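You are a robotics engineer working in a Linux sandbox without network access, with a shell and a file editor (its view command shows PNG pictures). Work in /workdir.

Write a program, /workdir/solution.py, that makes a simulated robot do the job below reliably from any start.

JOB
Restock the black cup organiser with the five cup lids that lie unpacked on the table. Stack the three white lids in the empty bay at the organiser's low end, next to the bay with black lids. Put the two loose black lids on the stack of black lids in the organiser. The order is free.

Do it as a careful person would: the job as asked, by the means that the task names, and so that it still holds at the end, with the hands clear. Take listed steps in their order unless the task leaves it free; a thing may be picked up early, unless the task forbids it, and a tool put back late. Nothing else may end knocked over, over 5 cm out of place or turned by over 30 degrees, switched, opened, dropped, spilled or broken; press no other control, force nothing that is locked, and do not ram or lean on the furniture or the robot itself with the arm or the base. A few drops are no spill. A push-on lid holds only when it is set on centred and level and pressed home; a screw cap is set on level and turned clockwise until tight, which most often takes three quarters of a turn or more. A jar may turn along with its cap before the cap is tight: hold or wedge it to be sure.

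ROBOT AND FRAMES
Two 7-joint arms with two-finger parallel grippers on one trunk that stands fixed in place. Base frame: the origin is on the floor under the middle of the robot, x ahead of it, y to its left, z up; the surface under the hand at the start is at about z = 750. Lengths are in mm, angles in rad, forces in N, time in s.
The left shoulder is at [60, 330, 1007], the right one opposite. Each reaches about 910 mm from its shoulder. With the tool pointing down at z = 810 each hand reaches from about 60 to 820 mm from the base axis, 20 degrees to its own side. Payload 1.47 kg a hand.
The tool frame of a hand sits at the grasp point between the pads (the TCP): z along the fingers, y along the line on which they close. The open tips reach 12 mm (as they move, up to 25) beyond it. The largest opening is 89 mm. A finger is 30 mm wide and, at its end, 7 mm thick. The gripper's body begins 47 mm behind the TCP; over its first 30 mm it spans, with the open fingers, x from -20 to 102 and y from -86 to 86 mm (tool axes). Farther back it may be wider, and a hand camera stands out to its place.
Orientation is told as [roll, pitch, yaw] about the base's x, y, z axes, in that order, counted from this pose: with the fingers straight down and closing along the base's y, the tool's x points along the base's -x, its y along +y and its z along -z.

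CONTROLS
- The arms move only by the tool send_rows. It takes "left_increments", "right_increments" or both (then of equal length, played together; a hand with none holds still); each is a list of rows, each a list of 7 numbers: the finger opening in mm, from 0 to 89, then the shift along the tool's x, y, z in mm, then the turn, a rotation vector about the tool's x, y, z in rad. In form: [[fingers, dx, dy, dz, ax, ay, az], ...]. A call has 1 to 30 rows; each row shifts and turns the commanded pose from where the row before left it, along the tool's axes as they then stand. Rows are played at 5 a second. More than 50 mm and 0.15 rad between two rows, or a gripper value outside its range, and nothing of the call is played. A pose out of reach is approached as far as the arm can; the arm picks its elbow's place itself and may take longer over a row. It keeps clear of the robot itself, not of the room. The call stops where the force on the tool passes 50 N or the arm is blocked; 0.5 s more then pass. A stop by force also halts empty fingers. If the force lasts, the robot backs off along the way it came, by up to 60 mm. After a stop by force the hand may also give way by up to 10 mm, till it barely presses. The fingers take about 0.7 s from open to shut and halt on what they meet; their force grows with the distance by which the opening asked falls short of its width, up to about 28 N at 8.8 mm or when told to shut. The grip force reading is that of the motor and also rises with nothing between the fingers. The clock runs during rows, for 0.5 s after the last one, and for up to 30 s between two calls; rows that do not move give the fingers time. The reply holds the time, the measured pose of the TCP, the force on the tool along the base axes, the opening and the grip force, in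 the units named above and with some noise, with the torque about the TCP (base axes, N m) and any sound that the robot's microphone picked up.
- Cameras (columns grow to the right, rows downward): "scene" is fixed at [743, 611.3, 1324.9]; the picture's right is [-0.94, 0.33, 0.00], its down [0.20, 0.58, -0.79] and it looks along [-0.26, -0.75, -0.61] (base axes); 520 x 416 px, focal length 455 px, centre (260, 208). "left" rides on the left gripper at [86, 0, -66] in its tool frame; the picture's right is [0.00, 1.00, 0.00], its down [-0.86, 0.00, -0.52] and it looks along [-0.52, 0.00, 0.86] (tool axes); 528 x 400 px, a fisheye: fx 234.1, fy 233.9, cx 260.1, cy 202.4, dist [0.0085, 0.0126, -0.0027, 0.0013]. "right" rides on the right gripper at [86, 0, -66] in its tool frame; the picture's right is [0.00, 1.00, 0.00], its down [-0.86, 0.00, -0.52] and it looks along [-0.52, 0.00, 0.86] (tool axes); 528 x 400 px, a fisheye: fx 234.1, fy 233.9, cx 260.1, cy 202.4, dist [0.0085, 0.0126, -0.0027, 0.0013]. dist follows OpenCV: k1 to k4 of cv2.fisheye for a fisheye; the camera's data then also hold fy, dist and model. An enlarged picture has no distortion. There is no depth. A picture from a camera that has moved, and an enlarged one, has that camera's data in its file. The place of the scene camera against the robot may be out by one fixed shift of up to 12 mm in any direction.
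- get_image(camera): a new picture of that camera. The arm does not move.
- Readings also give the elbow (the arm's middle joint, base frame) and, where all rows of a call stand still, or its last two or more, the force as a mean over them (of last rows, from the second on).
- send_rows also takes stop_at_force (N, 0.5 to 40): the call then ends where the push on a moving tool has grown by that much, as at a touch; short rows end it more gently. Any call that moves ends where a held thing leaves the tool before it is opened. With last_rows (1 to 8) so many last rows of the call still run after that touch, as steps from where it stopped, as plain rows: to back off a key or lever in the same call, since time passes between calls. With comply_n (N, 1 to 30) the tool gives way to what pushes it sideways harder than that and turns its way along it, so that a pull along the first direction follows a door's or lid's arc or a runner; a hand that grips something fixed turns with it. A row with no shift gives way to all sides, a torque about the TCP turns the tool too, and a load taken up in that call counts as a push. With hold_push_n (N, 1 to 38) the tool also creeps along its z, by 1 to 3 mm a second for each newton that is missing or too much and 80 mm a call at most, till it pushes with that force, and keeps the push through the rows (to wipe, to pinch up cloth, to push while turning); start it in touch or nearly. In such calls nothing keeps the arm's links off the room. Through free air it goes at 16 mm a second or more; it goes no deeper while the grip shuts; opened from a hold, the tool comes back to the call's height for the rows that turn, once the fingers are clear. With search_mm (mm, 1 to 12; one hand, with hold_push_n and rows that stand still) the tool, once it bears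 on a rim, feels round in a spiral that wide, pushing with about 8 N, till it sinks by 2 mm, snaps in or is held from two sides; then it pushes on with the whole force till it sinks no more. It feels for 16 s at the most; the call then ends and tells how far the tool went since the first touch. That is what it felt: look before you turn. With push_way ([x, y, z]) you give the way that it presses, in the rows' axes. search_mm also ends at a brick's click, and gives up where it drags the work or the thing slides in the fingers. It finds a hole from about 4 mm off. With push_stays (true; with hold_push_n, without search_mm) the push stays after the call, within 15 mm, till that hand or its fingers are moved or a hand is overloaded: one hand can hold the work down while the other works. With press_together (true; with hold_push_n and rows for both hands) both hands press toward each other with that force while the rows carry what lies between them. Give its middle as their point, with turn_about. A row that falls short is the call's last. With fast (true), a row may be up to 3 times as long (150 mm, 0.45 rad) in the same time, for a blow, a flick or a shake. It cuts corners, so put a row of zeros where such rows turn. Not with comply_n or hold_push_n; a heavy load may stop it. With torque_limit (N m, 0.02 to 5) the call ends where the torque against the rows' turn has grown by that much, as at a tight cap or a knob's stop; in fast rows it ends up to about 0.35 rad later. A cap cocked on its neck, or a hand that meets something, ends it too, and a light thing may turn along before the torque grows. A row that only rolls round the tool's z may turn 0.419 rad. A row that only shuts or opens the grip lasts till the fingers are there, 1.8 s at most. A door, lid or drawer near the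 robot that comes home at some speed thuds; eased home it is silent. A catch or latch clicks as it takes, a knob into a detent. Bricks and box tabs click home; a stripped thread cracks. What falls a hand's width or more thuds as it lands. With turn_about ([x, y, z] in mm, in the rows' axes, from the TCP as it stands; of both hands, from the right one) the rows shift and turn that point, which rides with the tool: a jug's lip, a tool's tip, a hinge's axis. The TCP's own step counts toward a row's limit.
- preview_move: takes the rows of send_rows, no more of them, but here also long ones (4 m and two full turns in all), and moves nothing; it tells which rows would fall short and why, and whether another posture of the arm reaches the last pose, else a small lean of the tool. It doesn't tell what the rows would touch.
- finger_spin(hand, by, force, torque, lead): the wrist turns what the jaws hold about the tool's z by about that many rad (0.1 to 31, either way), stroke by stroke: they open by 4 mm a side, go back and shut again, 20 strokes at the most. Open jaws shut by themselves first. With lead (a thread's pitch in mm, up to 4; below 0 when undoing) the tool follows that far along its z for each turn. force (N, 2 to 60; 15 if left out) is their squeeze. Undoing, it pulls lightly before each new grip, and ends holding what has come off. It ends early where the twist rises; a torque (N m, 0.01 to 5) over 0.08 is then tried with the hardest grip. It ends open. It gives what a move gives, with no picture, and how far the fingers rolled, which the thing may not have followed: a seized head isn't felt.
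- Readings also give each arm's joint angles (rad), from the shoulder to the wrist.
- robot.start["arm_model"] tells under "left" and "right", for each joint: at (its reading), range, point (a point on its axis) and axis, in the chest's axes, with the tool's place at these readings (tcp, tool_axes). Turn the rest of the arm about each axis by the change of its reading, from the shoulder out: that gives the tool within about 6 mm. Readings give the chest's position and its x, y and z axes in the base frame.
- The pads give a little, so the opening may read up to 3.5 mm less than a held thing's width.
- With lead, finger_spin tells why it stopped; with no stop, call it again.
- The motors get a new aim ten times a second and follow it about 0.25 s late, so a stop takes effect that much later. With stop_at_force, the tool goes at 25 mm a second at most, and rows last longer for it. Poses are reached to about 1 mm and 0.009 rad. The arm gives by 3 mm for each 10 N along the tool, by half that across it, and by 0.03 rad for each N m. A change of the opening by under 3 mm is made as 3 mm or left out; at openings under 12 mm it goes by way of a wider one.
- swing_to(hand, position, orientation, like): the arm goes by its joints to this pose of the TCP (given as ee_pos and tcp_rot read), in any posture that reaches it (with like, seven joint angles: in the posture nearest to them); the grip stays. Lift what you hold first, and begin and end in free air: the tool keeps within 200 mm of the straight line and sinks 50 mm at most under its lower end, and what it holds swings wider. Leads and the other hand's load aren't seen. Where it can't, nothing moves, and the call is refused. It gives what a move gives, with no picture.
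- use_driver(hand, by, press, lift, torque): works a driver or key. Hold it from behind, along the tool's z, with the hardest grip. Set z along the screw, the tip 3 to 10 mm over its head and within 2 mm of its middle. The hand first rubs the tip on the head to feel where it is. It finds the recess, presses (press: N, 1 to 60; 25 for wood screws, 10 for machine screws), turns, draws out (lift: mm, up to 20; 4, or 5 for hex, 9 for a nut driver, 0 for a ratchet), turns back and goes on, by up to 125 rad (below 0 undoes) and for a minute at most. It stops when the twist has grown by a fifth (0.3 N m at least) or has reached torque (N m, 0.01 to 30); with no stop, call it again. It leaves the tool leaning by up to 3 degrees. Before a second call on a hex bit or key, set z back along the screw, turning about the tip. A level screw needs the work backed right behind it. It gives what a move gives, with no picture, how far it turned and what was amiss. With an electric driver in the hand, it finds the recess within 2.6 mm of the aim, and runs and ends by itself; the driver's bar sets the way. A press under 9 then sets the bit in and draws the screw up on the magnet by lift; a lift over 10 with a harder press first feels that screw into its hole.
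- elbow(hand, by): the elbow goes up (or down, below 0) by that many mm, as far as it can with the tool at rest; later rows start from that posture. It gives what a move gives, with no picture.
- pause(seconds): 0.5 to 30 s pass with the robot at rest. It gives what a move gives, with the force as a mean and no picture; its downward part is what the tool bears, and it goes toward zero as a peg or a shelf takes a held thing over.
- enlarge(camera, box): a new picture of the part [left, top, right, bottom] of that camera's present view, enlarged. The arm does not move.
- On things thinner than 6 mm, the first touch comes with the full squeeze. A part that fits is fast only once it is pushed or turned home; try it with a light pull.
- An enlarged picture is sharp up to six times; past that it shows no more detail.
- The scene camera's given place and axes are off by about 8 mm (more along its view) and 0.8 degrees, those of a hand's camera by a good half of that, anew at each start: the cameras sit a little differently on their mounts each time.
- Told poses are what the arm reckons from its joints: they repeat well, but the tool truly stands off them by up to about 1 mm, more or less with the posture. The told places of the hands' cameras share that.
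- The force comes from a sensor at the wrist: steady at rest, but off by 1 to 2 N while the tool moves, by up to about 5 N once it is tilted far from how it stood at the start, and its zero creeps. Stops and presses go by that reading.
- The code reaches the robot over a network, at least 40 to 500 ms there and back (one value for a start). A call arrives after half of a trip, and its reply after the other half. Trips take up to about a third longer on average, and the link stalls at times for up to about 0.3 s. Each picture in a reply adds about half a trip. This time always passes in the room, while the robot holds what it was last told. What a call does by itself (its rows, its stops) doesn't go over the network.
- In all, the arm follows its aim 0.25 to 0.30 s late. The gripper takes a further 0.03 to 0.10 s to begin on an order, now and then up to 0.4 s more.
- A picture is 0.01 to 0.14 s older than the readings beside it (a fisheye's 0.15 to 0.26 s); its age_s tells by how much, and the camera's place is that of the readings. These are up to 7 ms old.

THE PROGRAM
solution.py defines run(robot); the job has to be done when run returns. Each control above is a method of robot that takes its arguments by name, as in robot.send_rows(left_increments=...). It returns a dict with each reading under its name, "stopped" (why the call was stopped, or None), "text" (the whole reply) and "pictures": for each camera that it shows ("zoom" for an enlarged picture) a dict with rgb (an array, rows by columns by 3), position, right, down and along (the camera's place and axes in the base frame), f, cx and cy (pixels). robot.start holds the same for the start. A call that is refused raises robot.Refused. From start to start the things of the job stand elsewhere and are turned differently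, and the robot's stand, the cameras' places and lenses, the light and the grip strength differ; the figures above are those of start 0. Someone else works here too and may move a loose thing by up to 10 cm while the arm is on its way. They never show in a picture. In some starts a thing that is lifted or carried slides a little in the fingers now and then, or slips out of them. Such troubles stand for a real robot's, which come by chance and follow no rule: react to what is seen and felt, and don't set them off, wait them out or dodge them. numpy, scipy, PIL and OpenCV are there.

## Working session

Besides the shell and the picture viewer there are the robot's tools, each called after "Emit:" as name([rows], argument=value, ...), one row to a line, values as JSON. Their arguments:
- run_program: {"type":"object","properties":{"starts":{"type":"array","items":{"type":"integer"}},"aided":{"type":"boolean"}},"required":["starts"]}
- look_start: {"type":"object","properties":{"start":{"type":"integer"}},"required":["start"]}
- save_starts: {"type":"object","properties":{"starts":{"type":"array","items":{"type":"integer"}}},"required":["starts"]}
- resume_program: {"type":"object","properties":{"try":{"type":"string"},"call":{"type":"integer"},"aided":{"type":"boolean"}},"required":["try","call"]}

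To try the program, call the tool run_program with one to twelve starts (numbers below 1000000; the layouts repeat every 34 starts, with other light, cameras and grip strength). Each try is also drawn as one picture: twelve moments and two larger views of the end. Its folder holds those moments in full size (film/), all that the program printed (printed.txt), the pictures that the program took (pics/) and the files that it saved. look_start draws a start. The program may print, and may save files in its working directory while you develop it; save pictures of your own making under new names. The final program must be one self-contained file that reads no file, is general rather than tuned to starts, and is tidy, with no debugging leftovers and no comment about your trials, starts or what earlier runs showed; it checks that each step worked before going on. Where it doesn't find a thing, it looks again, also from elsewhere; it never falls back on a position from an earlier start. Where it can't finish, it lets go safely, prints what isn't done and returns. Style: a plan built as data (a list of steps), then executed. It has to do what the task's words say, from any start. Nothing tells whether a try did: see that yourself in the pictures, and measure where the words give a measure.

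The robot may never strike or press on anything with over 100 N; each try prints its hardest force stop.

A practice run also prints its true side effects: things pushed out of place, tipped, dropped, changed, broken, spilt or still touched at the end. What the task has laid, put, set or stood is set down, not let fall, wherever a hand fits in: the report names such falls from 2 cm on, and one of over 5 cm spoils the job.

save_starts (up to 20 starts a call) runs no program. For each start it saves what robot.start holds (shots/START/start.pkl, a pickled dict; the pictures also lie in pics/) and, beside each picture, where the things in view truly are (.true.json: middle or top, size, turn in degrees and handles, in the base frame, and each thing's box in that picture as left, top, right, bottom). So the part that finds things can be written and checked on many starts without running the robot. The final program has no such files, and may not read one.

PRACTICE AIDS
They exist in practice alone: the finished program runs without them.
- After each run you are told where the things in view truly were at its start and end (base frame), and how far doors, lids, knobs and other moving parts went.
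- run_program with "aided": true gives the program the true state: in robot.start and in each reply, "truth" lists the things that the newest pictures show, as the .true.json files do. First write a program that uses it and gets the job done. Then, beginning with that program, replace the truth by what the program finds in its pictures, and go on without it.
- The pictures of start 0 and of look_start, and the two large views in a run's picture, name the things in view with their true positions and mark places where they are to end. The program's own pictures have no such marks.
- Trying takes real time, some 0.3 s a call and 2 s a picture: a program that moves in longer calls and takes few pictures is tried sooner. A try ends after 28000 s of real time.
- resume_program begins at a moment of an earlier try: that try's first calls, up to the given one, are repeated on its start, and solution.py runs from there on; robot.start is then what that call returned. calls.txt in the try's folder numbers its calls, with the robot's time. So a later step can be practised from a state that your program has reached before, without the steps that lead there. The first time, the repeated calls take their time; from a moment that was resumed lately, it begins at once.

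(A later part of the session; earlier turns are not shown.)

Emit:
run_program(starts=[1,2,4,5,8,23], aided=true)

```text
start 1: the program ran to its end; ended at 86 s after 53 calls; force stops 0; side effects: none; picture: runs/008_start1/film.png
truly, at the start (base frame, mm): cup lid middle [535.0, 224.0, 758.0], turned -104.0 degrees; front left organiser bay top [696.0, 113.0, 753.0], turned -90.0 degrees; cup lid middle [478.0, 78.0, 758.0], turned -119.0 degrees; cup lid middle [390.0, -128.0, 758.0], turned 168.0 degrees; cup lid middle [517.0, -261.0, 758.0], turned 152.0 degrees; cup lid middle [680.0, 280.0, 758.0], turned -90.0 degrees; cup lid middle [696.0, -13.0, 785.0], turned 30.0 degrees; cup lid middle [696.0, -13.0, 791.0], turned 120.0 degrees; plastic bag middle [480.0, 448.0, 765.0]; wooden tray middle [478.0, 436.0, 758.0], turned -90.0 degrees
truly, at the end (base frame, mm): cup lid middle [535.0, 224.0, 758.0], turned -104.0 degrees; front left organiser bay top [696.0, 113.0, 753.0], turned -90.0 degrees; cup lid middle [478.0, 78.0, 758.0], turned -119.0 degrees; cup lid middle [390.0, -128.0, 758.0], turned 168.0 degrees; cup lid middle [517.0, -261.0, 758.0], turned 152.0 degrees; front right organiser bay top [695.0, -13.0, 753.0], turned -90.0 degrees; cup lid middle [680.0, 280.0, 758.0], turned -90.0 degrees; cup lid middle [696.0, -13.0, 761.0], turned 30.0 degrees; cup lid middle [696.0, -13.0, 767.0], turned 120.0 degrees; cup lid middle [696.0, -13.0, 773.0], turned -150.0 degrees; cup lid middle [696.0, -13.0, 779.0], turned -60.0 degrees; cup lid middle [696.0, -13.0, 785.0], turned 30.0 degrees; cup lid middle [696.0, -13.0, 791.0], turned 120.0 degrees; plastic bag middle [480.0, 448.0, 765.0]; wooden tray middle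 [478.0, 436.0, 758.0], turned -90.0 degrees; sponge middle [385.0, -870.0, 766.0]
02, 0.302] F [0.0, 0.0, -0.2] op 88.7 0.1 J7 -2.321  
28 l move [535. 224. 840.] tip [533.94 224.58 839.17] [-0.005, -0.101, 0.548] F [0.0, 0.1, -0.1] op 88.7 0.1 J7 -2.313  
31 l move [478.  78. 840.] tip [478.69  78.06 839.87] [0.002, -0.101, 0.551] F [-0.1, -0.1, 0.1] op 88.7 0.0 J7 -1.946  
34 l move [680. 280. 840.] tip [679.86 279.28 838.86] [-0.002, -0.096, 0.554] F [0.2, 0.3, -0.2] op 88.7 0.1 J7 -2.559  
37 l move [666.  58. 930.] tip [665.01  57.83 930.2 ] [0.002, -0.001, -0.004] F [0.1, 0.0, 0.2] op 88.7 0.2 J7 -2.744  
39 l move [696. 113. 890.] tip [696.25 113.24 889.27] [0.002, -0.098, 0.55] F [0.2, 0.5, -0.3] op 88.7 0.0 J7 -2.292  
41 l move [716. 113. 880.] tip [715.7 113.3 880.8] [0.0, -0.007, 0.005] F [0.0, 0.0, -0.1] op 88.7 0.0 J7 -2.845  
45 l move [340. 500. 990.] tip [341.61 501.16 991.7 ] [-0.002, 0.002, 0.995] F [0.1, -0.1, -0.2] op 88.7 0.1 J7 -2.452  
48 r move [ 670. -260.  960.] tip [ 669.2  -259.09  958.7 ] [-0.005, -0.008, -0.147] F [-0.3, 0.2, 0.4] op 88.7 0.1 J7 -2.494  
51 r move [ 420. -130. 1000.] tip [ 419.86 -130.2  1002.3 ] [0.0, 0.003, 0.0] F [-0.1, -0.2, 0.1] op 88.7 0.0 J7 -2.238  
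55 r move [ 390. -128.  930.] tip [ 389.43 -128.37  930.  ] [-0.004, 0.003, -1.297] F [0.0, 0.0, 0.2] op 88.7 0.0 J7 -1.021  
59 r move [ 390. -128.  930.] tip [ 389.4 -128.5  930.8] [0.0, 0.0, -2.901] F [-0.2, -0.2, 0.3] op 88.7 0.1 J7 0.468  
61 r move [ 390. -128.  830.] tip [ 391.  -128.5  829.7] [0.0, 0.0, 2.983] F [-0.2, -0.1, 0.5] op 88.7 0.0 J7 0.759  
65 r move [ 390. -128.  830.] tip [ 389.32 -127.43  829.7 ] [0.002, -0.002, -1.799] F [-0.2, -0.1, 0.3] op 88.7 0.0 J7 -0.712  
68 r move [ 390. -128.  830.] tip [ 389.93 -128.29  829.2 ] [0.001, -0.002, -0.302] F [0.2, 0.2, 0.2] op 88.7 0.0 J7 -2.206  
71 r move [ 390. -128.  840.] tip [ 390.15 -128.59  839.77] [0.0, -0.098, -0.803] F [-0.1, 0.1, 0.3] op 88.7 0.0 J7 -1.541  
73 r move [ 517. -261.  840.] tip [ 517.25 -260.31  840.17] [-0.002, -0.099, -0.798] F [-0.1, -0.1, 0.4] op 88.7 0.1 J7 -2.231  
76 r move [666.  58. 930.] tip [665.12  58.25 930.97] [0.054, -0.087, -0.002] F [0.1, 0.1, 0.3] op 88.7 0.0 J7 -2.712  
79 r move [696. -13. 890.] tip [696.04 -13.2  889.17] [0.009, -0.098, -0.801] F [0.0, 0.1, 0.3] op 88.7 0.0 J7 -2.007  
82 r move [716. -13. 880.] tip [716.49 -13.27 880.35] [0.031, -0.078, -0.002] F [-0.2, -0.1, 0.2] op 88.7 0.1 J7 -2.827  
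86 r move [ 340. -500.  990.] tip [ 340.05 -501.47  986.4 ] [0.004, 0.0, -1.002] F [-0.1, 0.2, -0.2] op 88.7 0.0 J7 -2.169

start 2: the program ran to its end; ended at 103 s after 53 calls; force stops 0; side effects: none; picture: runs/008_start2/film.png
truly, at the start (base frame, mm): cup lid middle [516.0, 266.0, 758.0], turned 71.0 degrees; front left organiser bay top [646.0, 113.0, 753.0], turned -90.0 degrees; cup lid middle [420.0, 100.0, 758.0], turned -90.0 degrees; cup lid middle [465.0, -62.0, 758.0], turned -102.0 degrees; cup lid middle [536.0, -203.0, 758.0], turned -75.0 degrees; cup lid middle [666.0, 365.0, 758.0], turned -98.0 degrees; cup lid middle [646.0, -13.0, 785.0], turned 30.0 degrees; cup lid middle [646.0, -13.0, 791.0], turned 120.0 degrees; plastic bag middle [430.0, 448.0, 765.0]; wooden tray middle [428.0, 436.0, 758.0], turned -90.0 degrees
truly, at the end (base frame, mm): cup lid middle [516.0, 266.0, 758.0], turned 71.0 degrees; front left organiser bay top [646.0, 113.0, 753.0], turned -90.0 degrees; cup lid middle [420.0, 100.0, 758.0], turned -90.0 degrees; cup lid middle [465.0, -62.0, 758.0], turned -102.0 degrees; cup lid middle [536.0, -203.0, 758.0], turned -75.0 degrees; front right organiser bay top [645.0, -13.0, 753.0], turned -90.0 degrees; cup lid middle [666.0, 365.0, 758.0], turned -98.0 degrees; cup lid middle [646.0, -13.0, 761.0], turned 30.0 degrees; cup lid middle [646.0, -13.0, 767.0], turned 120.0 degrees; cup lid middle [646.0, -13.0, 773.0], turned -150.0 degrees; cup lid middle [646.0, -13.0, 779.0], turned -60.0 degrees; cup lid middle [646.0, -13.0, 785.0], turned 30.0 degrees; cup lid middle [646.0, -13.0, 791.0], turned 120.0 degrees; plastic bag middle [430.0, 448.0, 765.0]; wooden tray middle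 [428.0, 436.0, 758.0], turned -90.0 degrees; sponge middle [335.0, -870.0, 766.0]
830.2] [0.0, 0.0, 0.302] F [0.1, 0.2, -0.1] op 88.8 0.1 J7 -2.269  
33 l move [516. 266. 840.] tip [516.68 266.05 839.06] [-0.004, -0.096, 0.545] F [-0.1, 0.4, 0.0] op 88.8 0.1 J7 -2.384  
36 l move [420. 100. 840.] tip [420.08 100.08 839.27] [0.003, -0.101, 0.552] F [-0.2, 0.1, 0.2] op 88.8 0.0 J7 -1.871  
40 l move [666. 365. 840.] tip [666.7  364.2  839.67] [0.004, -0.103, 0.552] F [-0.3, 0.3, -0.3] op 88.8 0.0 J7 -2.677  
44 l move [616.  58. 930.] tip [614.36  58.57 931.7 ] [-0.002, 0.003, -0.002] F [-0.4, 0.2, 0.0] op 88.8 0.1 J7 -2.697  
47 l move [646. 113. 890.] tip [646.39 113.35 889.47] [-0.009, -0.103, 0.552] F [-0.1, 0.4, 0.1] op 88.8 0.0 J7 -2.215  
50 l move [666. 113. 880.] tip [666.57 112.43 880.3 ] [0.002, 0.002, -0.005] F [-0.3, 0.6, 0.1] op 88.8 0.1 J7 -2.801  
55 l move [340. 500. 990.] tip [339.25 499.43 991.2 ] [0.004, 0.0, 1.0] F [-0.2, 0.0, 0.0] op 88.8 0.0 J7 -2.466  
58 r move [ 670. -260.  960.] tip [ 670.14 -259.55  957.8 ] [-0.004, 0.004, -0.154] F [0.1, -0.3, -0.5] op 88.8 0.1 J7 -3.046  
62 r move [ 420. -130. 1000.] tip [ 419.3  -130.67  999.2 ] [-0.005, 0.0, 0.003] F [0.2, -0.6, -0.2] op 88.8 0.0 J7 -2.548  
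66 r move [465. -62. 930.] tip [465.43 -61.49 930.1 ] [0.002, 0.0, -1.3] F [0.0, -0.6, -0.4] op 88.8 0.1 J7 -1.276  
70 r move [465. -62. 930.] tip [465.38 -61.65 930.3 ] [0.003, -0.002, -2.899] F [-0.6, -0.6, -0.3] op 88.8 0.0 J7 0.321  
73 r move [465. -62. 830.] tip [465.26 -62.41 829.2 ] [0.0, 0.004, 2.979] F [0.2, -0.5, -0.5] op 88.8 0.2 J7 0.646  
78 r move [465. -62. 830.] tip [464.94 -62.06 830.8 ] [-0.005, 0.002, -1.797] F [-0.2, -0.6, -0.2] op 88.8 0.1 J7 -0.815  
82 r move [465. -62. 830.] tip [465.06 -62.29 829.8 ] [0.002, -0.004, -0.297] F [-0.2, -0.3, 0.0] op 88.8 0.0 J7 -2.278  
85 r move [465. -62. 840.] tip [464.45 -62.02 839.97] [-0.002, -0.1, -0.799] F [-0.1, -0.5, -0.7] op 88.8 0.0 J7 -1.642  
88 r move [ 536. -203.  840.] tip [ 535.93 -203.31  838.97] [-0.002, -0.098, -0.805] F [-0.2, -0.3, -0.1] op 88.8 0.1 J7 -2.0  
91 r move [616.  58. 930.] tip [615.6   58.23 931.4 ] [0.002, -0.007, -0.004] F [-0.4, -1.0, -0.3] op 88.8 0.2 J7 -2.536  
94 r move [646. -13. 890.] tip [645.74 -13.16 889.96] [0.0, -0.096, -0.792] F [0.2, -0.1, -0.2] op 88.8 0.1 J7 -1.873  
98 r move [666. -13. 880.] tip [665.9  -12.96 879.7 ] [0.003, 0.0, -0.004] F [0.0, -0.7, -0.3] op 88.8 0.0 J7 -2.67  
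103 r move [ 340. -500.  990.] tip [ 342.22 -499.31  994.1 ] [-0.003, -0.007, -1.0] F [0.3, -0.4, -0.4] op 88.8 0.1 J7 -2.414

start 4: the program ran to its end; ended at 104 s after 53 calls; force stops 0; side effects: none; picture: runs/008_start4/film.png
truly, at the start (base frame, mm): cup lid middle [445.0, 261.0, 758.0], turned 119.0 degrees; front left organiser bay top [646.0, 113.0, 753.0], turned -90.0 degrees; cup lid middle [340.0, 78.0, 758.0], turned -157.0 degrees; cup lid middle [372.0, -77.0, 758.0], turned 84.0 degrees; cup lid middle [584.0, -226.0, 758.0], turned -112.0 degrees; front right organiser bay top [645.0, -13.0, 753.0], turned -90.0 degrees; cup lid middle [607.0, 274.0, 758.0], turned 166.0 degrees; cup lid middle [646.0, -13.0, 785.0], turned 30.0 degrees; cup lid middle [646.0, -13.0, 791.0], turned 120.0 degrees; plastic bag middle [430.0, 448.0, 765.0]; wooden tray middle [428.0, 436.0, 758.0], turned -90.0 degrees; paper cup middle [826.0, 92.0, 907.0], turned 67.0 degrees; paper cup middle [826.0, 92.0, 892.0], turned 112.0 degrees
truly, at the end (base frame, mm): cup lid middle [445.0, 261.0, 758.0], turned 119.0 degrees; front left organiser bay top [646.0, 113.0, 753.0], turned -90.0 degrees; cup lid middle [340.0, 78.0, 758.0], turned -157.0 degrees; cup lid middle [372.0, -77.0, 758.0], turned 84.0 degrees; cup lid middle [584.0, -226.0, 758.0], turned -112.0 degrees; front right organiser bay top [645.0, -13.0, 753.0], turned -90.0 degrees; cup lid middle [607.0, 274.0, 758.0], turned 166.0 degrees; cup lid middle [646.0, -13.0, 761.0], turned 30.0 degrees; cup lid middle [646.0, -13.0, 767.0], turned 120.0 degrees; cup lid middle [646.0, -13.0, 773.0], turned -150.0 degrees; cup lid middle [646.0, -13.0, 779.0],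 turned -60.0 degrees; cup lid middle [646.0, -13.0, 785.0], turned 30.0 degrees; cup lid middle [646.0, -13.0, 791.0], turned 120.0 degrees; plastic bag middle [430.0, 448.0, 765.0]; wooden tray middle [428.0, 436.0, 758.0], turned -90.0 degrees; sponge middle [335.0, -870.0, 766.0]
0.] tip [340.19  77.42 829.2 ] [-0.005, 0.002, 0.302] F [0.2, -0.1, -0.1] op 88.7 0.1 J7 -2.129  
33 l move [445. 261. 840.] tip [444.59 260.79 840.98] [0.0, -0.108, 0.55] F [0.2, 0.1, 0.0] op 88.7 0.1 J7 -2.262  
36 l move [340.  78. 840.] tip [339.57  78.66 839.97] [0.003, -0.1, 0.548] F [0.0, -0.1, 0.1] op 88.7 0.2 J7 -1.74  
41 l move [607. 274. 840.] tip [607.56 273.28 839.36] [-0.002, -0.096, 0.548] F [-0.1, 0.0, 0.2] op 88.7 0.0 J7 -2.468  
44 l move [616.  58. 930.] tip [616.27  57.24 929.  ] [0.003, 0.002, 0.002] F [0.0, 0.1, 0.0] op 88.7 0.1 J7 -2.674  
47 l move [646. 113. 890.] tip [645.27 113.88 890.07] [-0.002, -0.097, 0.546] F [0.0, 0.0, 0.0] op 88.7 0.0 J7 -2.204  
50 l move [666. 113. 880.] tip [666.73 113.14 880.6 ] [0.003, -0.002, 0.005] F [-0.1, 0.0, 0.0] op 88.7 0.1 J7 -2.775  
54 l move [340. 500. 990.] tip [341.07 499.65 989.3 ] [0.0, 0.004, 0.997] F [0.2, -0.1, 0.3] op 88.7 0.0 J7 -2.499  
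59 r move [ 670. -260.  960.] tip [ 670.4 -260.1  960.2] [0.0, 0.0, -0.152] F [0.1, 0.1, -0.1] op 88.7 0.0 J7 -3.053  
62 r move [ 420. -130. 1000.] tip [ 418.63 -130.63 1001.5 ] [0.005, -0.002, 0.002] F [0.0, 0.1, -0.4] op 88.7 0.2 J7 -2.546  
66 r move [372. -77. 930.] tip [372.2 -77.9 929.2] [0.0, 0.0, -1.298] F [-0.1, 0.0, -0.6] op 88.7 0.2 J7 -1.127  
71 r move [372. -77. 930.] tip [372.07 -76.08 931.2 ] [-0.002, -0.002, -2.903] F [0.2, 0.0, -0.1] op 88.7 0.0 J7 0.443  
73 r move [372. -77. 830.] tip [371.75 -76.96 830.  ] [0.005, -0.003, 2.984] F [0.2, 0.1, -0.1] op 88.7 0.1 J7 0.84  
78 r move [372. -77. 830.] tip [371.38 -76.97 829.6 ] [-0.002, 0.002, -1.803] F [0.2, -0.3, -0.4] op 88.7 0.0 J7 -0.66  
82 r move [372. -77. 830.] tip [371.6 -77.5 829.5] [0.0, 0.0, -0.295] F [0.1, 0.1, -0.1] op 88.7 0.2 J7 -2.168  
85 r move [372. -77. 840.] tip [372.2  -76.35 839.47] [0.004, -0.099, -0.801] F [0.7, 0.5, -0.4] op 88.7 0.0 J7 -1.501  
88 r move [ 584. -226.  840.] tip [ 584.19 -226.38  841.38] [-0.003, -0.105, -0.801] F [0.7, 0.1, -0.2] op 88.7 0.0 J7 -2.098  
92 r move [616.  58. 930.] tip [615.87  57.76 930.4 ] [0.004, 0.002, -0.002] F [-0.2, 0.0, -0.2] op 88.7 0.2 J7 -2.527  
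96 r move [646. -13. 890.] tip [645.76 -13.03 890.47] [-0.002, -0.101, -0.799] F [0.6, -0.1, -0.2] op 88.7 0.1 J7 -1.843  
99 r move [666. -13. 880.] tip [666.07 -14.16 880.  ] [0.003, -0.005, 0.002] F [0.2, 0.1, -0.7] op 88.7 0.1 J7 -2.66  
104 r move [ 340. -500.  990.] tip [ 340.78 -498.23  992.5 ] [-0.002, -0.001, -0.998] F [0.3, 0.0, -0.1] op 88.7 0.0 J7 -2.442

start 5: the program ran to its end; ended at 89 s after 53 calls; force stops 0; side effects: none; picture: runs/008_start5/film.png
truly, at the start (base frame, mm): cup lid middle [528.0, 217.0, 758.0], turned -178.0 degrees; front left organiser bay top [646.0, 63.0, 753.0], turned -90.0 degrees; cup lid middle [321.0, 114.0, 758.0], turned 148.0 degrees; cup lid middle [318.0, -75.0, 758.0], turned 87.0 degrees; cup lid middle [463.0, -205.0, 758.0], turned 125.0 degrees; front right organiser bay top [645.0, -63.0, 753.0], turned -90.0 degrees; cup lid middle [658.0, 294.0, 758.0], turned 23.0 degrees; cup lid middle [646.0, -63.0, 785.0], turned 30.0 degrees; cup lid middle [646.0, -63.0, 791.0], turned 120.0 degrees; plastic bag middle [430.0, 398.0, 765.0]; wooden tray middle [428.0, 386.0, 758.0], turned -90.0 degrees; paper cup middle [826.0, -63.0, 923.0], turned 112.0 degrees; paper cup middle [826.0, -63.0, 907.0], turned 157.0 degrees; paper cup middle [826.0, -63.0, 892.0], turned -158.0 degrees; cup organiser middle [735.0, 8.0, 818.0], turned -90.0 degrees; paper cup middle [826.0, 42.0, 907.0], turned 67.0 degrees
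truly, at the end (base frame, mm): cup lid middle [528.0, 217.0, 758.0], turned -178.0 degrees; front left organiser bay top [646.0, 63.0, 753.0], turned -90.0 degrees; cup lid middle [321.0, 114.0, 758.0], turned 148.0 degrees; cup lid middle [318.0, -75.0, 758.0], turned 87.0 degrees; cup lid middle [463.0, -205.0, 758.0], turned 125.0 degrees; front right organiser bay top [645.0, -63.0, 753.0], turned -90.0 degrees; cup lid middle [658.0, 294.0, 758.0], turned 23.0 degrees; cup lid middle [646.0, -63.0, 761.0], turned 30.0 degrees; cup lid middle [646.0, -63.0, 767.0], turned 120.0 degrees; cup lid middle [646.0, -63.0, 773.0], turned -150.0 degrees; cup lid middle [646.0, -63.0, 779.0], turned -60.0 degrees; cup lid middle [646.0, -63.0, 785.0], turned 30.0 degrees; cup lid middle [646.0, -63.0, 791.0], turned 120.0 degrees; plastic bag middle [430.0, 398.0, 765.0]; wooden tray middle [428.0, 386.0, 758.0], turned -90.0 degrees
5 115.01 830.3 ] [0.002, 0.003, 0.3] F [0.2, -0.3, 0.0] op 88.8 0.0 J7 -2.115  
29 l move [528. 217. 840.] tip [527.59 217.27 840.27] [-0.004, -0.098, 0.555] F [0.6, -0.2, 0.2] op 88.8 0.0 J7 -2.313  
32 l move [321. 114. 840.] tip [320.19 114.51 839.77] [0.005, -0.103, 0.546] F [0.3, -0.2, 0.3] op 88.8 0.1 J7 -1.703  
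36 l move [658. 294. 840.] tip [658.82 293.68 839.06] [0.0, -0.094, 0.546] F [0.2, 0.2, 0.1] op 88.8 0.0 J7 -2.646  
39 l move [616.   8. 930.] tip [616.64   7.9  929.2 ] [0.0, -0.003, 0.005] F [0.1, -0.2, 0.1] op 88.8 0.1 J7 -2.679  
41 l move [646.  63. 890.] tip [646.31  62.68 890.37] [0.003, -0.103, 0.545] F [0.2, -0.3, 0.2] op 88.8 0.0 J7 -2.217  
44 l move [666.  63. 880.] tip [666.56  63.54 879.6 ] [-0.004, 0.003, 0.0] F [-0.1, -0.2, -0.2] op 88.8 0.1 J7 -2.801  
48 l move [340. 500. 990.] tip [337.97 497.59 989.5 ] [-0.005, -0.002, 1.004] F [-0.1, -0.3, 0.0] op 88.8 0.1 J7 -2.347  
51 r move [ 670. -260.  960.] tip [ 670.29 -259.66  957.6 ] [-0.004, 0.0, -0.145] F [-0.1, 0.0, -0.1] op 88.8 0.1 J7 -2.957  
54 r move [ 420. -130. 1000.] tip [ 421.5 -128.9 1000.6] [0.0, 0.0, -0.009] F [0.2, -0.4, 0.0] op 88.8 0.0 J7 -2.615  
58 r move [318. -75. 930.] tip [317.17 -75.65 930.3 ] [-0.003, -0.003, -1.299] F [0.1, -0.1, 0.1] op 88.8 0.1 J7 -1.143  
62 r move [318. -75. 930.] tip [318.19 -74.27 929.9 ] [-0.002, 0.0, -2.897] F [-0.1, -0.1, 0.1] op 88.8 0.0 J7 0.386  
64 r move [318. -75. 830.] tip [317.65 -75.25 829.7 ] [-0.003, -0.004, 2.983] F [0.0, -0.1, 0.0] op 88.8 0.0 J7 0.82  
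68 r move [318. -75. 830.] tip [317.79 -75.15 830.3 ] [0.007, -0.002, -1.803] F [0.0, 0.0, 0.0] op 88.8 0.0 J7 -0.621  
72 r move [318. -75. 830.] tip [317.76 -75.52 830.1 ] [-0.002, 0.002, -0.3] F [0.1, -0.1, -0.1] op 88.8 0.1 J7 -2.108  
74 r move [318. -75. 840.] tip [317.61 -74.58 840.06] [-0.002, -0.096, -0.801] F [0.0, 0.2, 0.2] op 88.8 0.1 J7 -1.484  
77 r move [ 463. -205.  840.] tip [ 464.04 -204.96  840.87] [0.005, -0.101, -0.792] F [0.0, -0.1, 0.1] op 88.8 0.1 J7 -1.909  
80 r move [616.   8. 930.] tip [616.43   7.47 928.9 ] [-0.002, -0.002, -0.002] F [0.0, -0.1, 0.1] op 88.8 0.1 J7 -2.531  
82 r move [646. -63. 890.] tip [646.23 -62.7  890.07] [-0.002, -0.098, -0.803] F [0.2, -0.1, 0.1] op 88.8 0.1 J7 -1.829  
85 r move [666. -63. 880.] tip [666.03 -63.1  879.3 ] [0.0, -0.002, 0.001] F [-0.2, -0.1, -0.2] op 88.8 0.0 J7 -2.653  
89 r move [ 340. -500.  990.] tip [ 339.49 -500.53  991.8 ] [0.002, 0.005, -0.998] F [0.3, 0.0, 0.2] op 88.8 0.0 J7 -2.573

start 8: the program ran to its end; ended at 91 s after 53 calls; force stops 0; side effects: none; picture: runs/008_start8/film.png
truly, at the start (base frame, mm): cup lid middle [503.0, 206.0, 758.0], turned -29.0 degrees; front left organiser bay top [696.0, 63.0, 753.0], turned -90.0 degrees; cup lid middle [431.0, 51.0, 758.0], turned -81.0 degrees; cup lid middle [380.0, -79.0, 758.0], turned 13.0 degrees; cup lid middle [513.0, -134.0, 758.0], turned -12.0 degrees; front right organiser bay top [695.0, -63.0, 753.0], turned -90.0 degrees; cup lid middle [779.0, 204.0, 758.0], turned 172.0 degrees; cup lid middle [696.0, -63.0, 785.0], turned 30.0 degrees; cup lid middle [696.0, -63.0, 791.0], turned 120.0 degrees; plastic bag middle [480.0, 398.0, 765.0]; wooden tray middle [478.0, 386.0, 758.0], turned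 -90.0 degrees; paper cup middle [876.0, -63.0, 923.0], turned 112.0 degrees; paper cup middle [876.0, -63.0, 907.0], turned 157.0 degrees; paper cup middle [876.0, -63.0, 892.0], turned -158.0 degrees; paper cup middle [876.0, -63.0, 876.0], turned -113.0 degrees; paper cup middle [876.0, -63.0, 860.0], turned -68.0 degrees
truly, at the end (base frame, mm): cup lid middle [503.0, 206.0, 758.0], turned -29.0 degrees; front left organiser bay top [696.0, 63.0, 753.0], turned -90.0 degrees; cup lid middle [431.0, 51.0, 758.0], turned -81.0 degrees; cup lid middle [380.0, -79.0, 758.0], turned 13.0 degrees; cup lid middle [513.0, -134.0, 758.0], turned -12.0 degrees; front right organiser bay top [695.0, -63.0, 753.0], turned -90.0 degrees; cup lid middle [779.0, 204.0, 758.0], turned 172.0 degrees; cup lid middle [696.0, -63.0, 761.0], turned 30.0 degrees; cup lid middle [696.0, -63.0, 767.0], turned 120.0 degrees; cup lid middle [696.0, -63.0, 773.0], turned -150.0 degrees; cup lid middle [696.0, -63.0, 779.0], turned -60.0 degrees; cup lid middle [696.0, -63.0, 785.0], turned 30.0 degrees; cup lid middle [696.0, -63.0, 791.0], turned 120.0 degrees; plastic bag middle [480.0, 398.0, 765.0]; wooden tray middle [478.0, 386.0, 758.0], turned -90.0 degrees
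7  50.19 830.  ] [0.0, 0.002, 0.298] F [-0.1, 0.0, 0.1] op 88.8 0.0 J7 -2.286  
29 l move [503. 206. 840.] tip [503.04 206.43 839.57] [-0.002, -0.103, 0.55] F [0.0, -0.4, 0.1] op 88.8 0.1 J7 -2.269  
32 l move [431.  51. 840.] tip [430.71  51.07 840.57] [-0.005, -0.099, 0.552] F [0.3, -0.1, -0.1] op 88.8 0.1 J7 -1.881  
36 l move [779. 204. 840.] tip [779.26 203.04 840.17] [0.002, -0.098, 0.547] F [0.0, -0.2, 0.0] op 88.8 0.0 J7 -2.499  
39 l move [666.   8. 930.] tip [665.9   7.8 929.2] [0.0, 0.0, 0.003] F [0.0, -0.1, 0.0] op 88.8 0.0 J7 -2.745  
41 l move [696.  63. 890.] tip [696.96  63.15 890.27] [0.002, -0.099, 0.552] F [0.0, -0.1, 0.0] op 88.8 0.0 J7 -2.318  
44 l move [716.  63. 880.] tip [716.07  62.7  880.  ] [-0.007, -0.019, -0.005] F [0.2, -0.1, -0.1] op 88.8 0.1 J7 -2.854  
48 l move [340. 500. 990.] tip [340.4 499.5 991.3] [0.0, 0.0, 0.998] F [0.1, 0.0, -0.3] op 88.8 0.1 J7 -2.279  
52 r move [ 670. -260.  960.] tip [ 670.1  -262.31  959.  ] [-0.001, 0.0, -0.157] F [-0.3, 0.0, -0.2] op 88.8 0.1 J7 -2.475  
55 r move [ 420. -130. 1000.] tip [ 419.43 -130.96 1000.1 ] [-0.004, 0.005, 0.002] F [-0.2, -0.2, 0.0] op 88.8 0.0 J7 -2.162  
59 r move [380. -79. 930.] tip [380.2 -78.5 930.6] [0.0, 0.0, -1.3] F [-0.1, -0.2, -0.2] op 88.8 0.1 J7 -0.922  
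63 r move [380. -79. 930.] tip [380.73 -78.86 930.7 ] [-0.002, 0.003, -2.899] F [-0.3, -0.1, -0.2] op 88.8 0.0 J7 0.576  
65 r move [380. -79. 830.] tip [379.45 -78.95 830.4 ] [-0.003, -0.004, 2.979] F [-0.1, -0.2, -0.1] op 88.8 0.1 J7 0.836  
69 r move [380. -79. 830.] tip [380.   -78.79 830.5 ] [0.007, 0.002, -1.798] F [-0.2, 0.1, 0.0] op 88.8 0.1 J7 -0.648  
73 r move [380. -79. 830.] tip [379.59 -78.63 830.2 ] [-0.002, 0.0, -0.299] F [-0.2, -0.1, -0.2] op 88.8 0.0 J7 -2.149  
75 r move [380. -79. 840.] tip [380.55 -79.24 840.37] [-0.003, -0.101, -0.801] F [-0.1, 0.0, -0.3] op 88.8 0.0 J7 -1.459  
78 r move [ 513. -134.  840.] tip [ 512.84 -133.91  839.47] [-0.002, -0.099, -0.801] F [-0.2, -0.3, -0.2] op 88.8 0.0 J7 -2.115  
81 r move [666.   8. 930.] tip [664.94   8.07 930.4 ] [0.012, -0.01, 0.004] F [0.0, -0.2, -0.1] op 88.8 0.1 J7 -2.805  
84 r move [696. -63. 890.] tip [696.63 -63.14 890.57] [-0.004, -0.1, -0.803] F [-0.1, -0.2, -0.4] op 88.8 0.0 J7 -2.15  
86 r move [716. -63. 880.] tip [715.82 -62.93 879.2 ] [0.005, -0.016, 0.004] F [-0.2, -0.1, -0.4] op 88.8 0.1 J7 -2.927  
91 r move [ 340. -500.  990.] tip [ 339.48 -498.02  990.2 ] [-0.002, 0.0, -1.0] F [-0.3, 0.0, -0.4] op 88.8 0.0 J7 -2.128

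start 23: the program ran to its end; ended at 86 s after 53 calls; force stops 0; side effects: none; picture: runs/008_start23/film.png
truly, at the start (base frame, mm): cup lid middle [421.0, 228.0, 758.0], turned 93.0 degrees; front left organiser bay top [646.0, 63.0, 753.0], turned -90.0 degrees; cup lid middle [337.0, 69.0, 758.0], turned 154.0 degrees; cup lid middle [340.0, -74.0, 758.0], turned 110.0 degrees; cup lid middle [452.0, -230.0, 758.0], turned -45.0 degrees; front right organiser bay top [645.0, -63.0, 753.0], turned -90.0 degrees; cup lid middle [696.0, 230.0, 758.0], turned -111.0 degrees; cup lid middle [646.0, -63.0, 785.0], turned 30.0 degrees; cup lid middle [646.0, -63.0, 791.0], turned 120.0 degrees; plastic bag middle [430.0, 398.0, 765.0]; wooden tray middle [428.0, 386.0, 758.0], turned -90.0 degrees; paper cup middle [826.0, 42.0, 907.0], turned 67.0 degrees; paper cup middle [826.0, 42.0, 892.0], turned 112.0 degrees; cup organiser middle [735.0, 8.0, 818.0], turned -90.0 degrees; paper cup middle [826.0, -63.0, 923.0], turned 112.0 degrees; paper cup middle [826.0, -63.0, 907.0], turned 157.0 degrees
truly, at the end (base frame, mm): cup lid middle [421.0, 228.0, 758.0], turned 93.0 degrees; front left organiser bay top [646.0, 63.0, 753.0], turned -90.0 degrees; cup lid middle [337.0, 69.0, 758.0], turned 154.0 degrees; cup lid middle [340.0, -74.0, 758.0], turned 110.0 degrees; cup lid middle [452.0, -230.0, 758.0], turned -45.0 degrees; front right organiser bay top [645.0, -63.0, 753.0], turned -90.0 degrees; cup lid middle [696.0, 230.0, 758.0], turned -111.0 degrees; cup lid middle [646.0, -63.0, 761.0], turned 30.0 degrees; cup lid middle [646.0, -63.0, 767.0], turned 120.0 degrees; cup lid middle [646.0, -63.0, 773.0], turned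 -150.0 degrees; cup lid middle [646.0, -63.0, 779.0], turned -60.0 degrees; cup lid middle [646.0, -63.0, 785.0], turned 30.0 degrees; cup lid middle [646.0, -63.0, 791.0], turned 120.0 degrees; plastic bag middle [430.0, 398.0, 765.0]; wooden tray middle [428.0, 386.0, 758.0], turned -90.0 degrees
337.  69. 830.] tip [336.91  68.47 829.9 ] [-0.002, 0.0, 0.295] F [-0.1, 0.0, 0.1] op 88.8 0.0 J7 -2.016  
28 l move [421. 228. 840.] tip [421.02 228.62 839.87] [-0.002, -0.101, 0.553] F [0.3, 0.0, 0.2] op 88.8 0.0 J7 -1.963  
30 l move [337.  69. 840.] tip [336.7   68.84 839.97] [0.0, -0.101, 0.551] F [0.2, -0.1, 0.1] op 88.8 0.1 J7 -1.595  
34 l move [696. 230. 840.] tip [696.54 228.83 838.67] [0.002, -0.097, 0.548] F [0.3, 0.0, 0.0] op 88.8 0.2 J7 -2.648  
37 l move [616.   8. 930.] tip [615.4   8.  930. ] [0.0, 0.0, 0.0] F [0.2, -0.1, 0.0] op 88.8 0.1 J7 -2.766  
39 l move [646.  63. 890.] tip [646.43  62.99 889.56] [0.0, -0.095, 0.55] F [0.3, 0.0, 0.3] op 88.8 0.1 J7 -2.33  
41 l move [666.  63. 880.] tip [666.11  62.7  880.1 ] [0.0, -0.001, 0.002] F [0.1, 0.0, 0.3] op 88.8 0.0 J7 -2.896  
45 l move [340. 500. 990.] tip [340.42 500.78 990.9 ] [-0.002, 0.0, 1.004] F [0.2, -0.1, 0.4] op 88.8 0.1 J7 -2.227  
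48 r move [ 670. -260.  960.] tip [ 670.91 -259.5   958.4 ] [-0.007, -0.002, -0.152] F [-0.1, 0.5, -0.1] op 88.8 0.0 J7 -2.475  
51 r move [ 420. -130. 1000.] tip [ 419.6  -130.64 1000.6 ] [0.004, 0.0, 0.0] F [0.2, 0.2, 0.0] op 88.8 0.1 J7 -2.199  
55 r move [340. -74. 930.] tip [339.88 -74.03 930.4 ] [-0.002, -0.002, -1.298] F [-0.1, 0.1, -0.2] op 88.8 0.2 J7 -0.843  
59 r move [340. -74. 930.] tip [340.17 -73.98 930.2 ] [-0.002, -0.002, -2.901] F [0.1, 0.2, -0.3] op 88.8 0.0 J7 0.654  
61 r move [340. -74. 830.] tip [340.24 -73.99 830.  ] [0.0, -0.004, 2.983] F [-0.1, 0.1, -0.2] op 88.8 0.0 J7 0.958  
65 r move [340. -74. 830.] tip [340.31 -73.68 829.9 ] [0.007, 0.003, -1.803] F [0.0, 0.2, -0.4] op 88.8 0.0 J7 -0.501  
69 r move [340. -74. 830.] tip [339.52 -73.64 829.4 ] [-0.002, -0.002, -0.301] F [-0.2, 0.3, -0.5] op 88.8 0.0 J7 -1.983  
71 r move [340. -74. 840.] tip [340.26 -74.68 840.17] [0.0, -0.098, -0.796] F [0.0, 0.2, -0.2] op 88.8 0.0 J7 -1.356  
74 r move [ 452. -230.  840.] tip [ 452.36 -229.88  840.27] [0.0, -0.098, -0.796] F [0.1, 0.2, -0.4] op 88.8 0.0 J7 -1.826  
77 r move [616.   8. 930.] tip [616.47   7.64 929.2 ] [-0.004, 0.002, -0.005] F [-0.2, 0.3, -0.2] op 88.8 0.1 J7 -2.827  
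80 r move [646. -63. 890.] tip [646.21 -63.24 889.87] [0.005, -0.099, -0.8] F [-0.1, 0.4, 0.1] op 88.8 0.0 J7 -2.194  
82 r move [666. -63. 880.] tip [666.33 -63.03 879.8 ] [-0.002, -0.002, -0.002] F [-0.2, 0.3, -0.2] op 88.8 0.0 J7 -2.979  
86 r move [ 340. -500.  990.] tip [ 341.2 -500.5  991.9] [0.0, 0.0, -1.0] F [0.1, 0.7, 0.0] op 88.8 0.1 J7 -2.1
```

```bash
cd /workdir; ls; ls dev runs; cat dev/motion.py
```

```text
dev
pics
runs
shots
solution.py
start0
dev:
base.py
cam.py
m1.png
m2.png
model.py
mont.py
motion.py
mounts.pkl
pp.sh
search.py
sheet.py
summ.py
t1.py
t2.py
t3.py
vis.py

runs:
003_start0
004_start0
005_start9
006_start9
007_start0
007_start14
008_start1
008_start2
008_start23
008_start4
008_start5
008_start8
import numpy as np, cv2, pickle
from scipy.spatial.transform import Rotation as Rot
np.set_printoptions(precision=2,suppress=True,linewidth=200)
DOWN=np.diag([-1.,1,-1])
TIP=14.0
def turn(v): return Rot.from_rotvec(v).as_matrix()
class Hand:
    def __init__(s,robot,side):
        s.robot=robot; s.side=side; s.state=robot.start; s.opening=89.
        m=robot.start['arm_model'][side]; P=np.array(m['point'])
        s.shoulder=np.array(robot.start['chest position'])+P[0]
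        s.yaw=s.state[side+'_tcp_rot'][2]; s.pitch=0.; s.lean=0.
    def pose(s): return np.array(s.state[s.side+'_ee_pos']),Rot.from_euler('xyz',s.state[s.side+'_tcp_rot']).as_matrix()@DOWN
    def tip(s):
        p,R=s.pose(); return p+TIP*R[:,2]
    def stretch(s,tip,R):
        d=s.shoulder-(tip-(246.8+TIP)*R[:,2]); a=d@R[:,2]
        return np.hypot(np.linalg.norm(d-a*R[:,2])-76,a)
    def posture(s,tip,yaw,pitch=0.,lean=0.):
        R=Rot.from_euler('xyz',[0,-pitch,yaw]).as_matrix()@DOWN
        out=(tip-s.shoulder)[:2]; out/=np.linalg.norm(out); ax=np.array([out[1],-out[0],0])
        while lean<0.8 and s.stretch(tip,turn(lean*ax)@R)>642: lean+=0.002
        return turn(lean*ax)@R,lean
    def move(s,*way,yaw=None,pitch=None,lean=0.,step=40.,opening=None,still=2,**kw):
        yaw=s.yaw if yaw is None else yaw; pitch=s.pitch if pitch is None else pitch
        if opening is not None: s.opening=opening
        pts=np.array([s.tip(),*way],float); L=np.r_[0,np.cumsum(np.linalg.norm(np.diff(pts,axis=0),axis=1))]+np.arange(len(pts))*1e-6
        n=int(np.ceil(max(L[-1]/step,np.linalg.norm([yaw-s.yaw,pitch-s.pitch,lean-s.lean])/0.11,1)))
        while True:
            p,R=s.pose(); rows=[]
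            for t in np.arange(1,n+1)/n:
                tip=np.array([np.interp(t*L[-1],L,c) for c in pts.T])
                Rn,_=s.posture(tip,s.yaw+t*(yaw-s.yaw),s.pitch+t*(pitch-s.pitch),s.lean+t*(lean-s.lean)); pn=tip-TIP*Rn[:,2]
                rows.append([s.opening,*(R.T@(pn-p)),*Rot.from_matrix(R.T@Rn).as_rotvec()]); p,R=pn,Rn
            a=np.array(rows)
            if np.linalg.norm(a[:,1:4],axis=1).max()<49 and np.linalg.norm(a[:,4:],axis=1).max()<.148 or n>200: break
            n+=2
        rows=a.tolist()+[[s.opening,0,0,0,0,0,0]]*still
        for i in range(0,len(rows),30):
            s.state=s.robot.send_rows(**{s.side+'_increments':rows[i:i+30]},**kw)
            if s.state['stopped']: break
        s.yaw,s.pitch,s.lean=yaw,pitch,lean
        s.say('move',pts[-1]); return not s.state['stopped']
    def say(s,what,goal=None):
        l=s.state;h=s.side
        print('%.0f'%l['clock'],h[0],what,goal,'tip',s.tip(),l[h+'_tcp_rot'],'F',l[h+'_contact_force'],'op',l[h+'_opening'],l[h+'_finger_force'],'J7',l[h+'_joint angles'][6],(l['stopped'] or '')[:90],[x for x in l['text'].split('\n') if not x.startswith(('left','right','chest','clock','truth','stopped'))] or '')
    def settle(s,goal,**kw):
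        for _ in range(3):
            if np.linalg.norm((s.tip()-goal))<0.7: return
            s.move(goal,lean=s.lean)
    def fingers(s,op):
        s.opening=op; s.state=s.robot.send_rows(**{s.side+'_increments':[[op,0,0,0,0,0,0]]*3}); s.say('fingers')
LOG=[]
def snap(robot,h,tag):
    r=robot.get_image(camera=h.side)
    LOG.append(dict(tag=tag,side=h.side,pic=r['pictures'][h.side],truth=r.get('truth'),state={k:v for k,v in h.state.items() if k.startswith(h.side)}))
    return r.get('truth')
```

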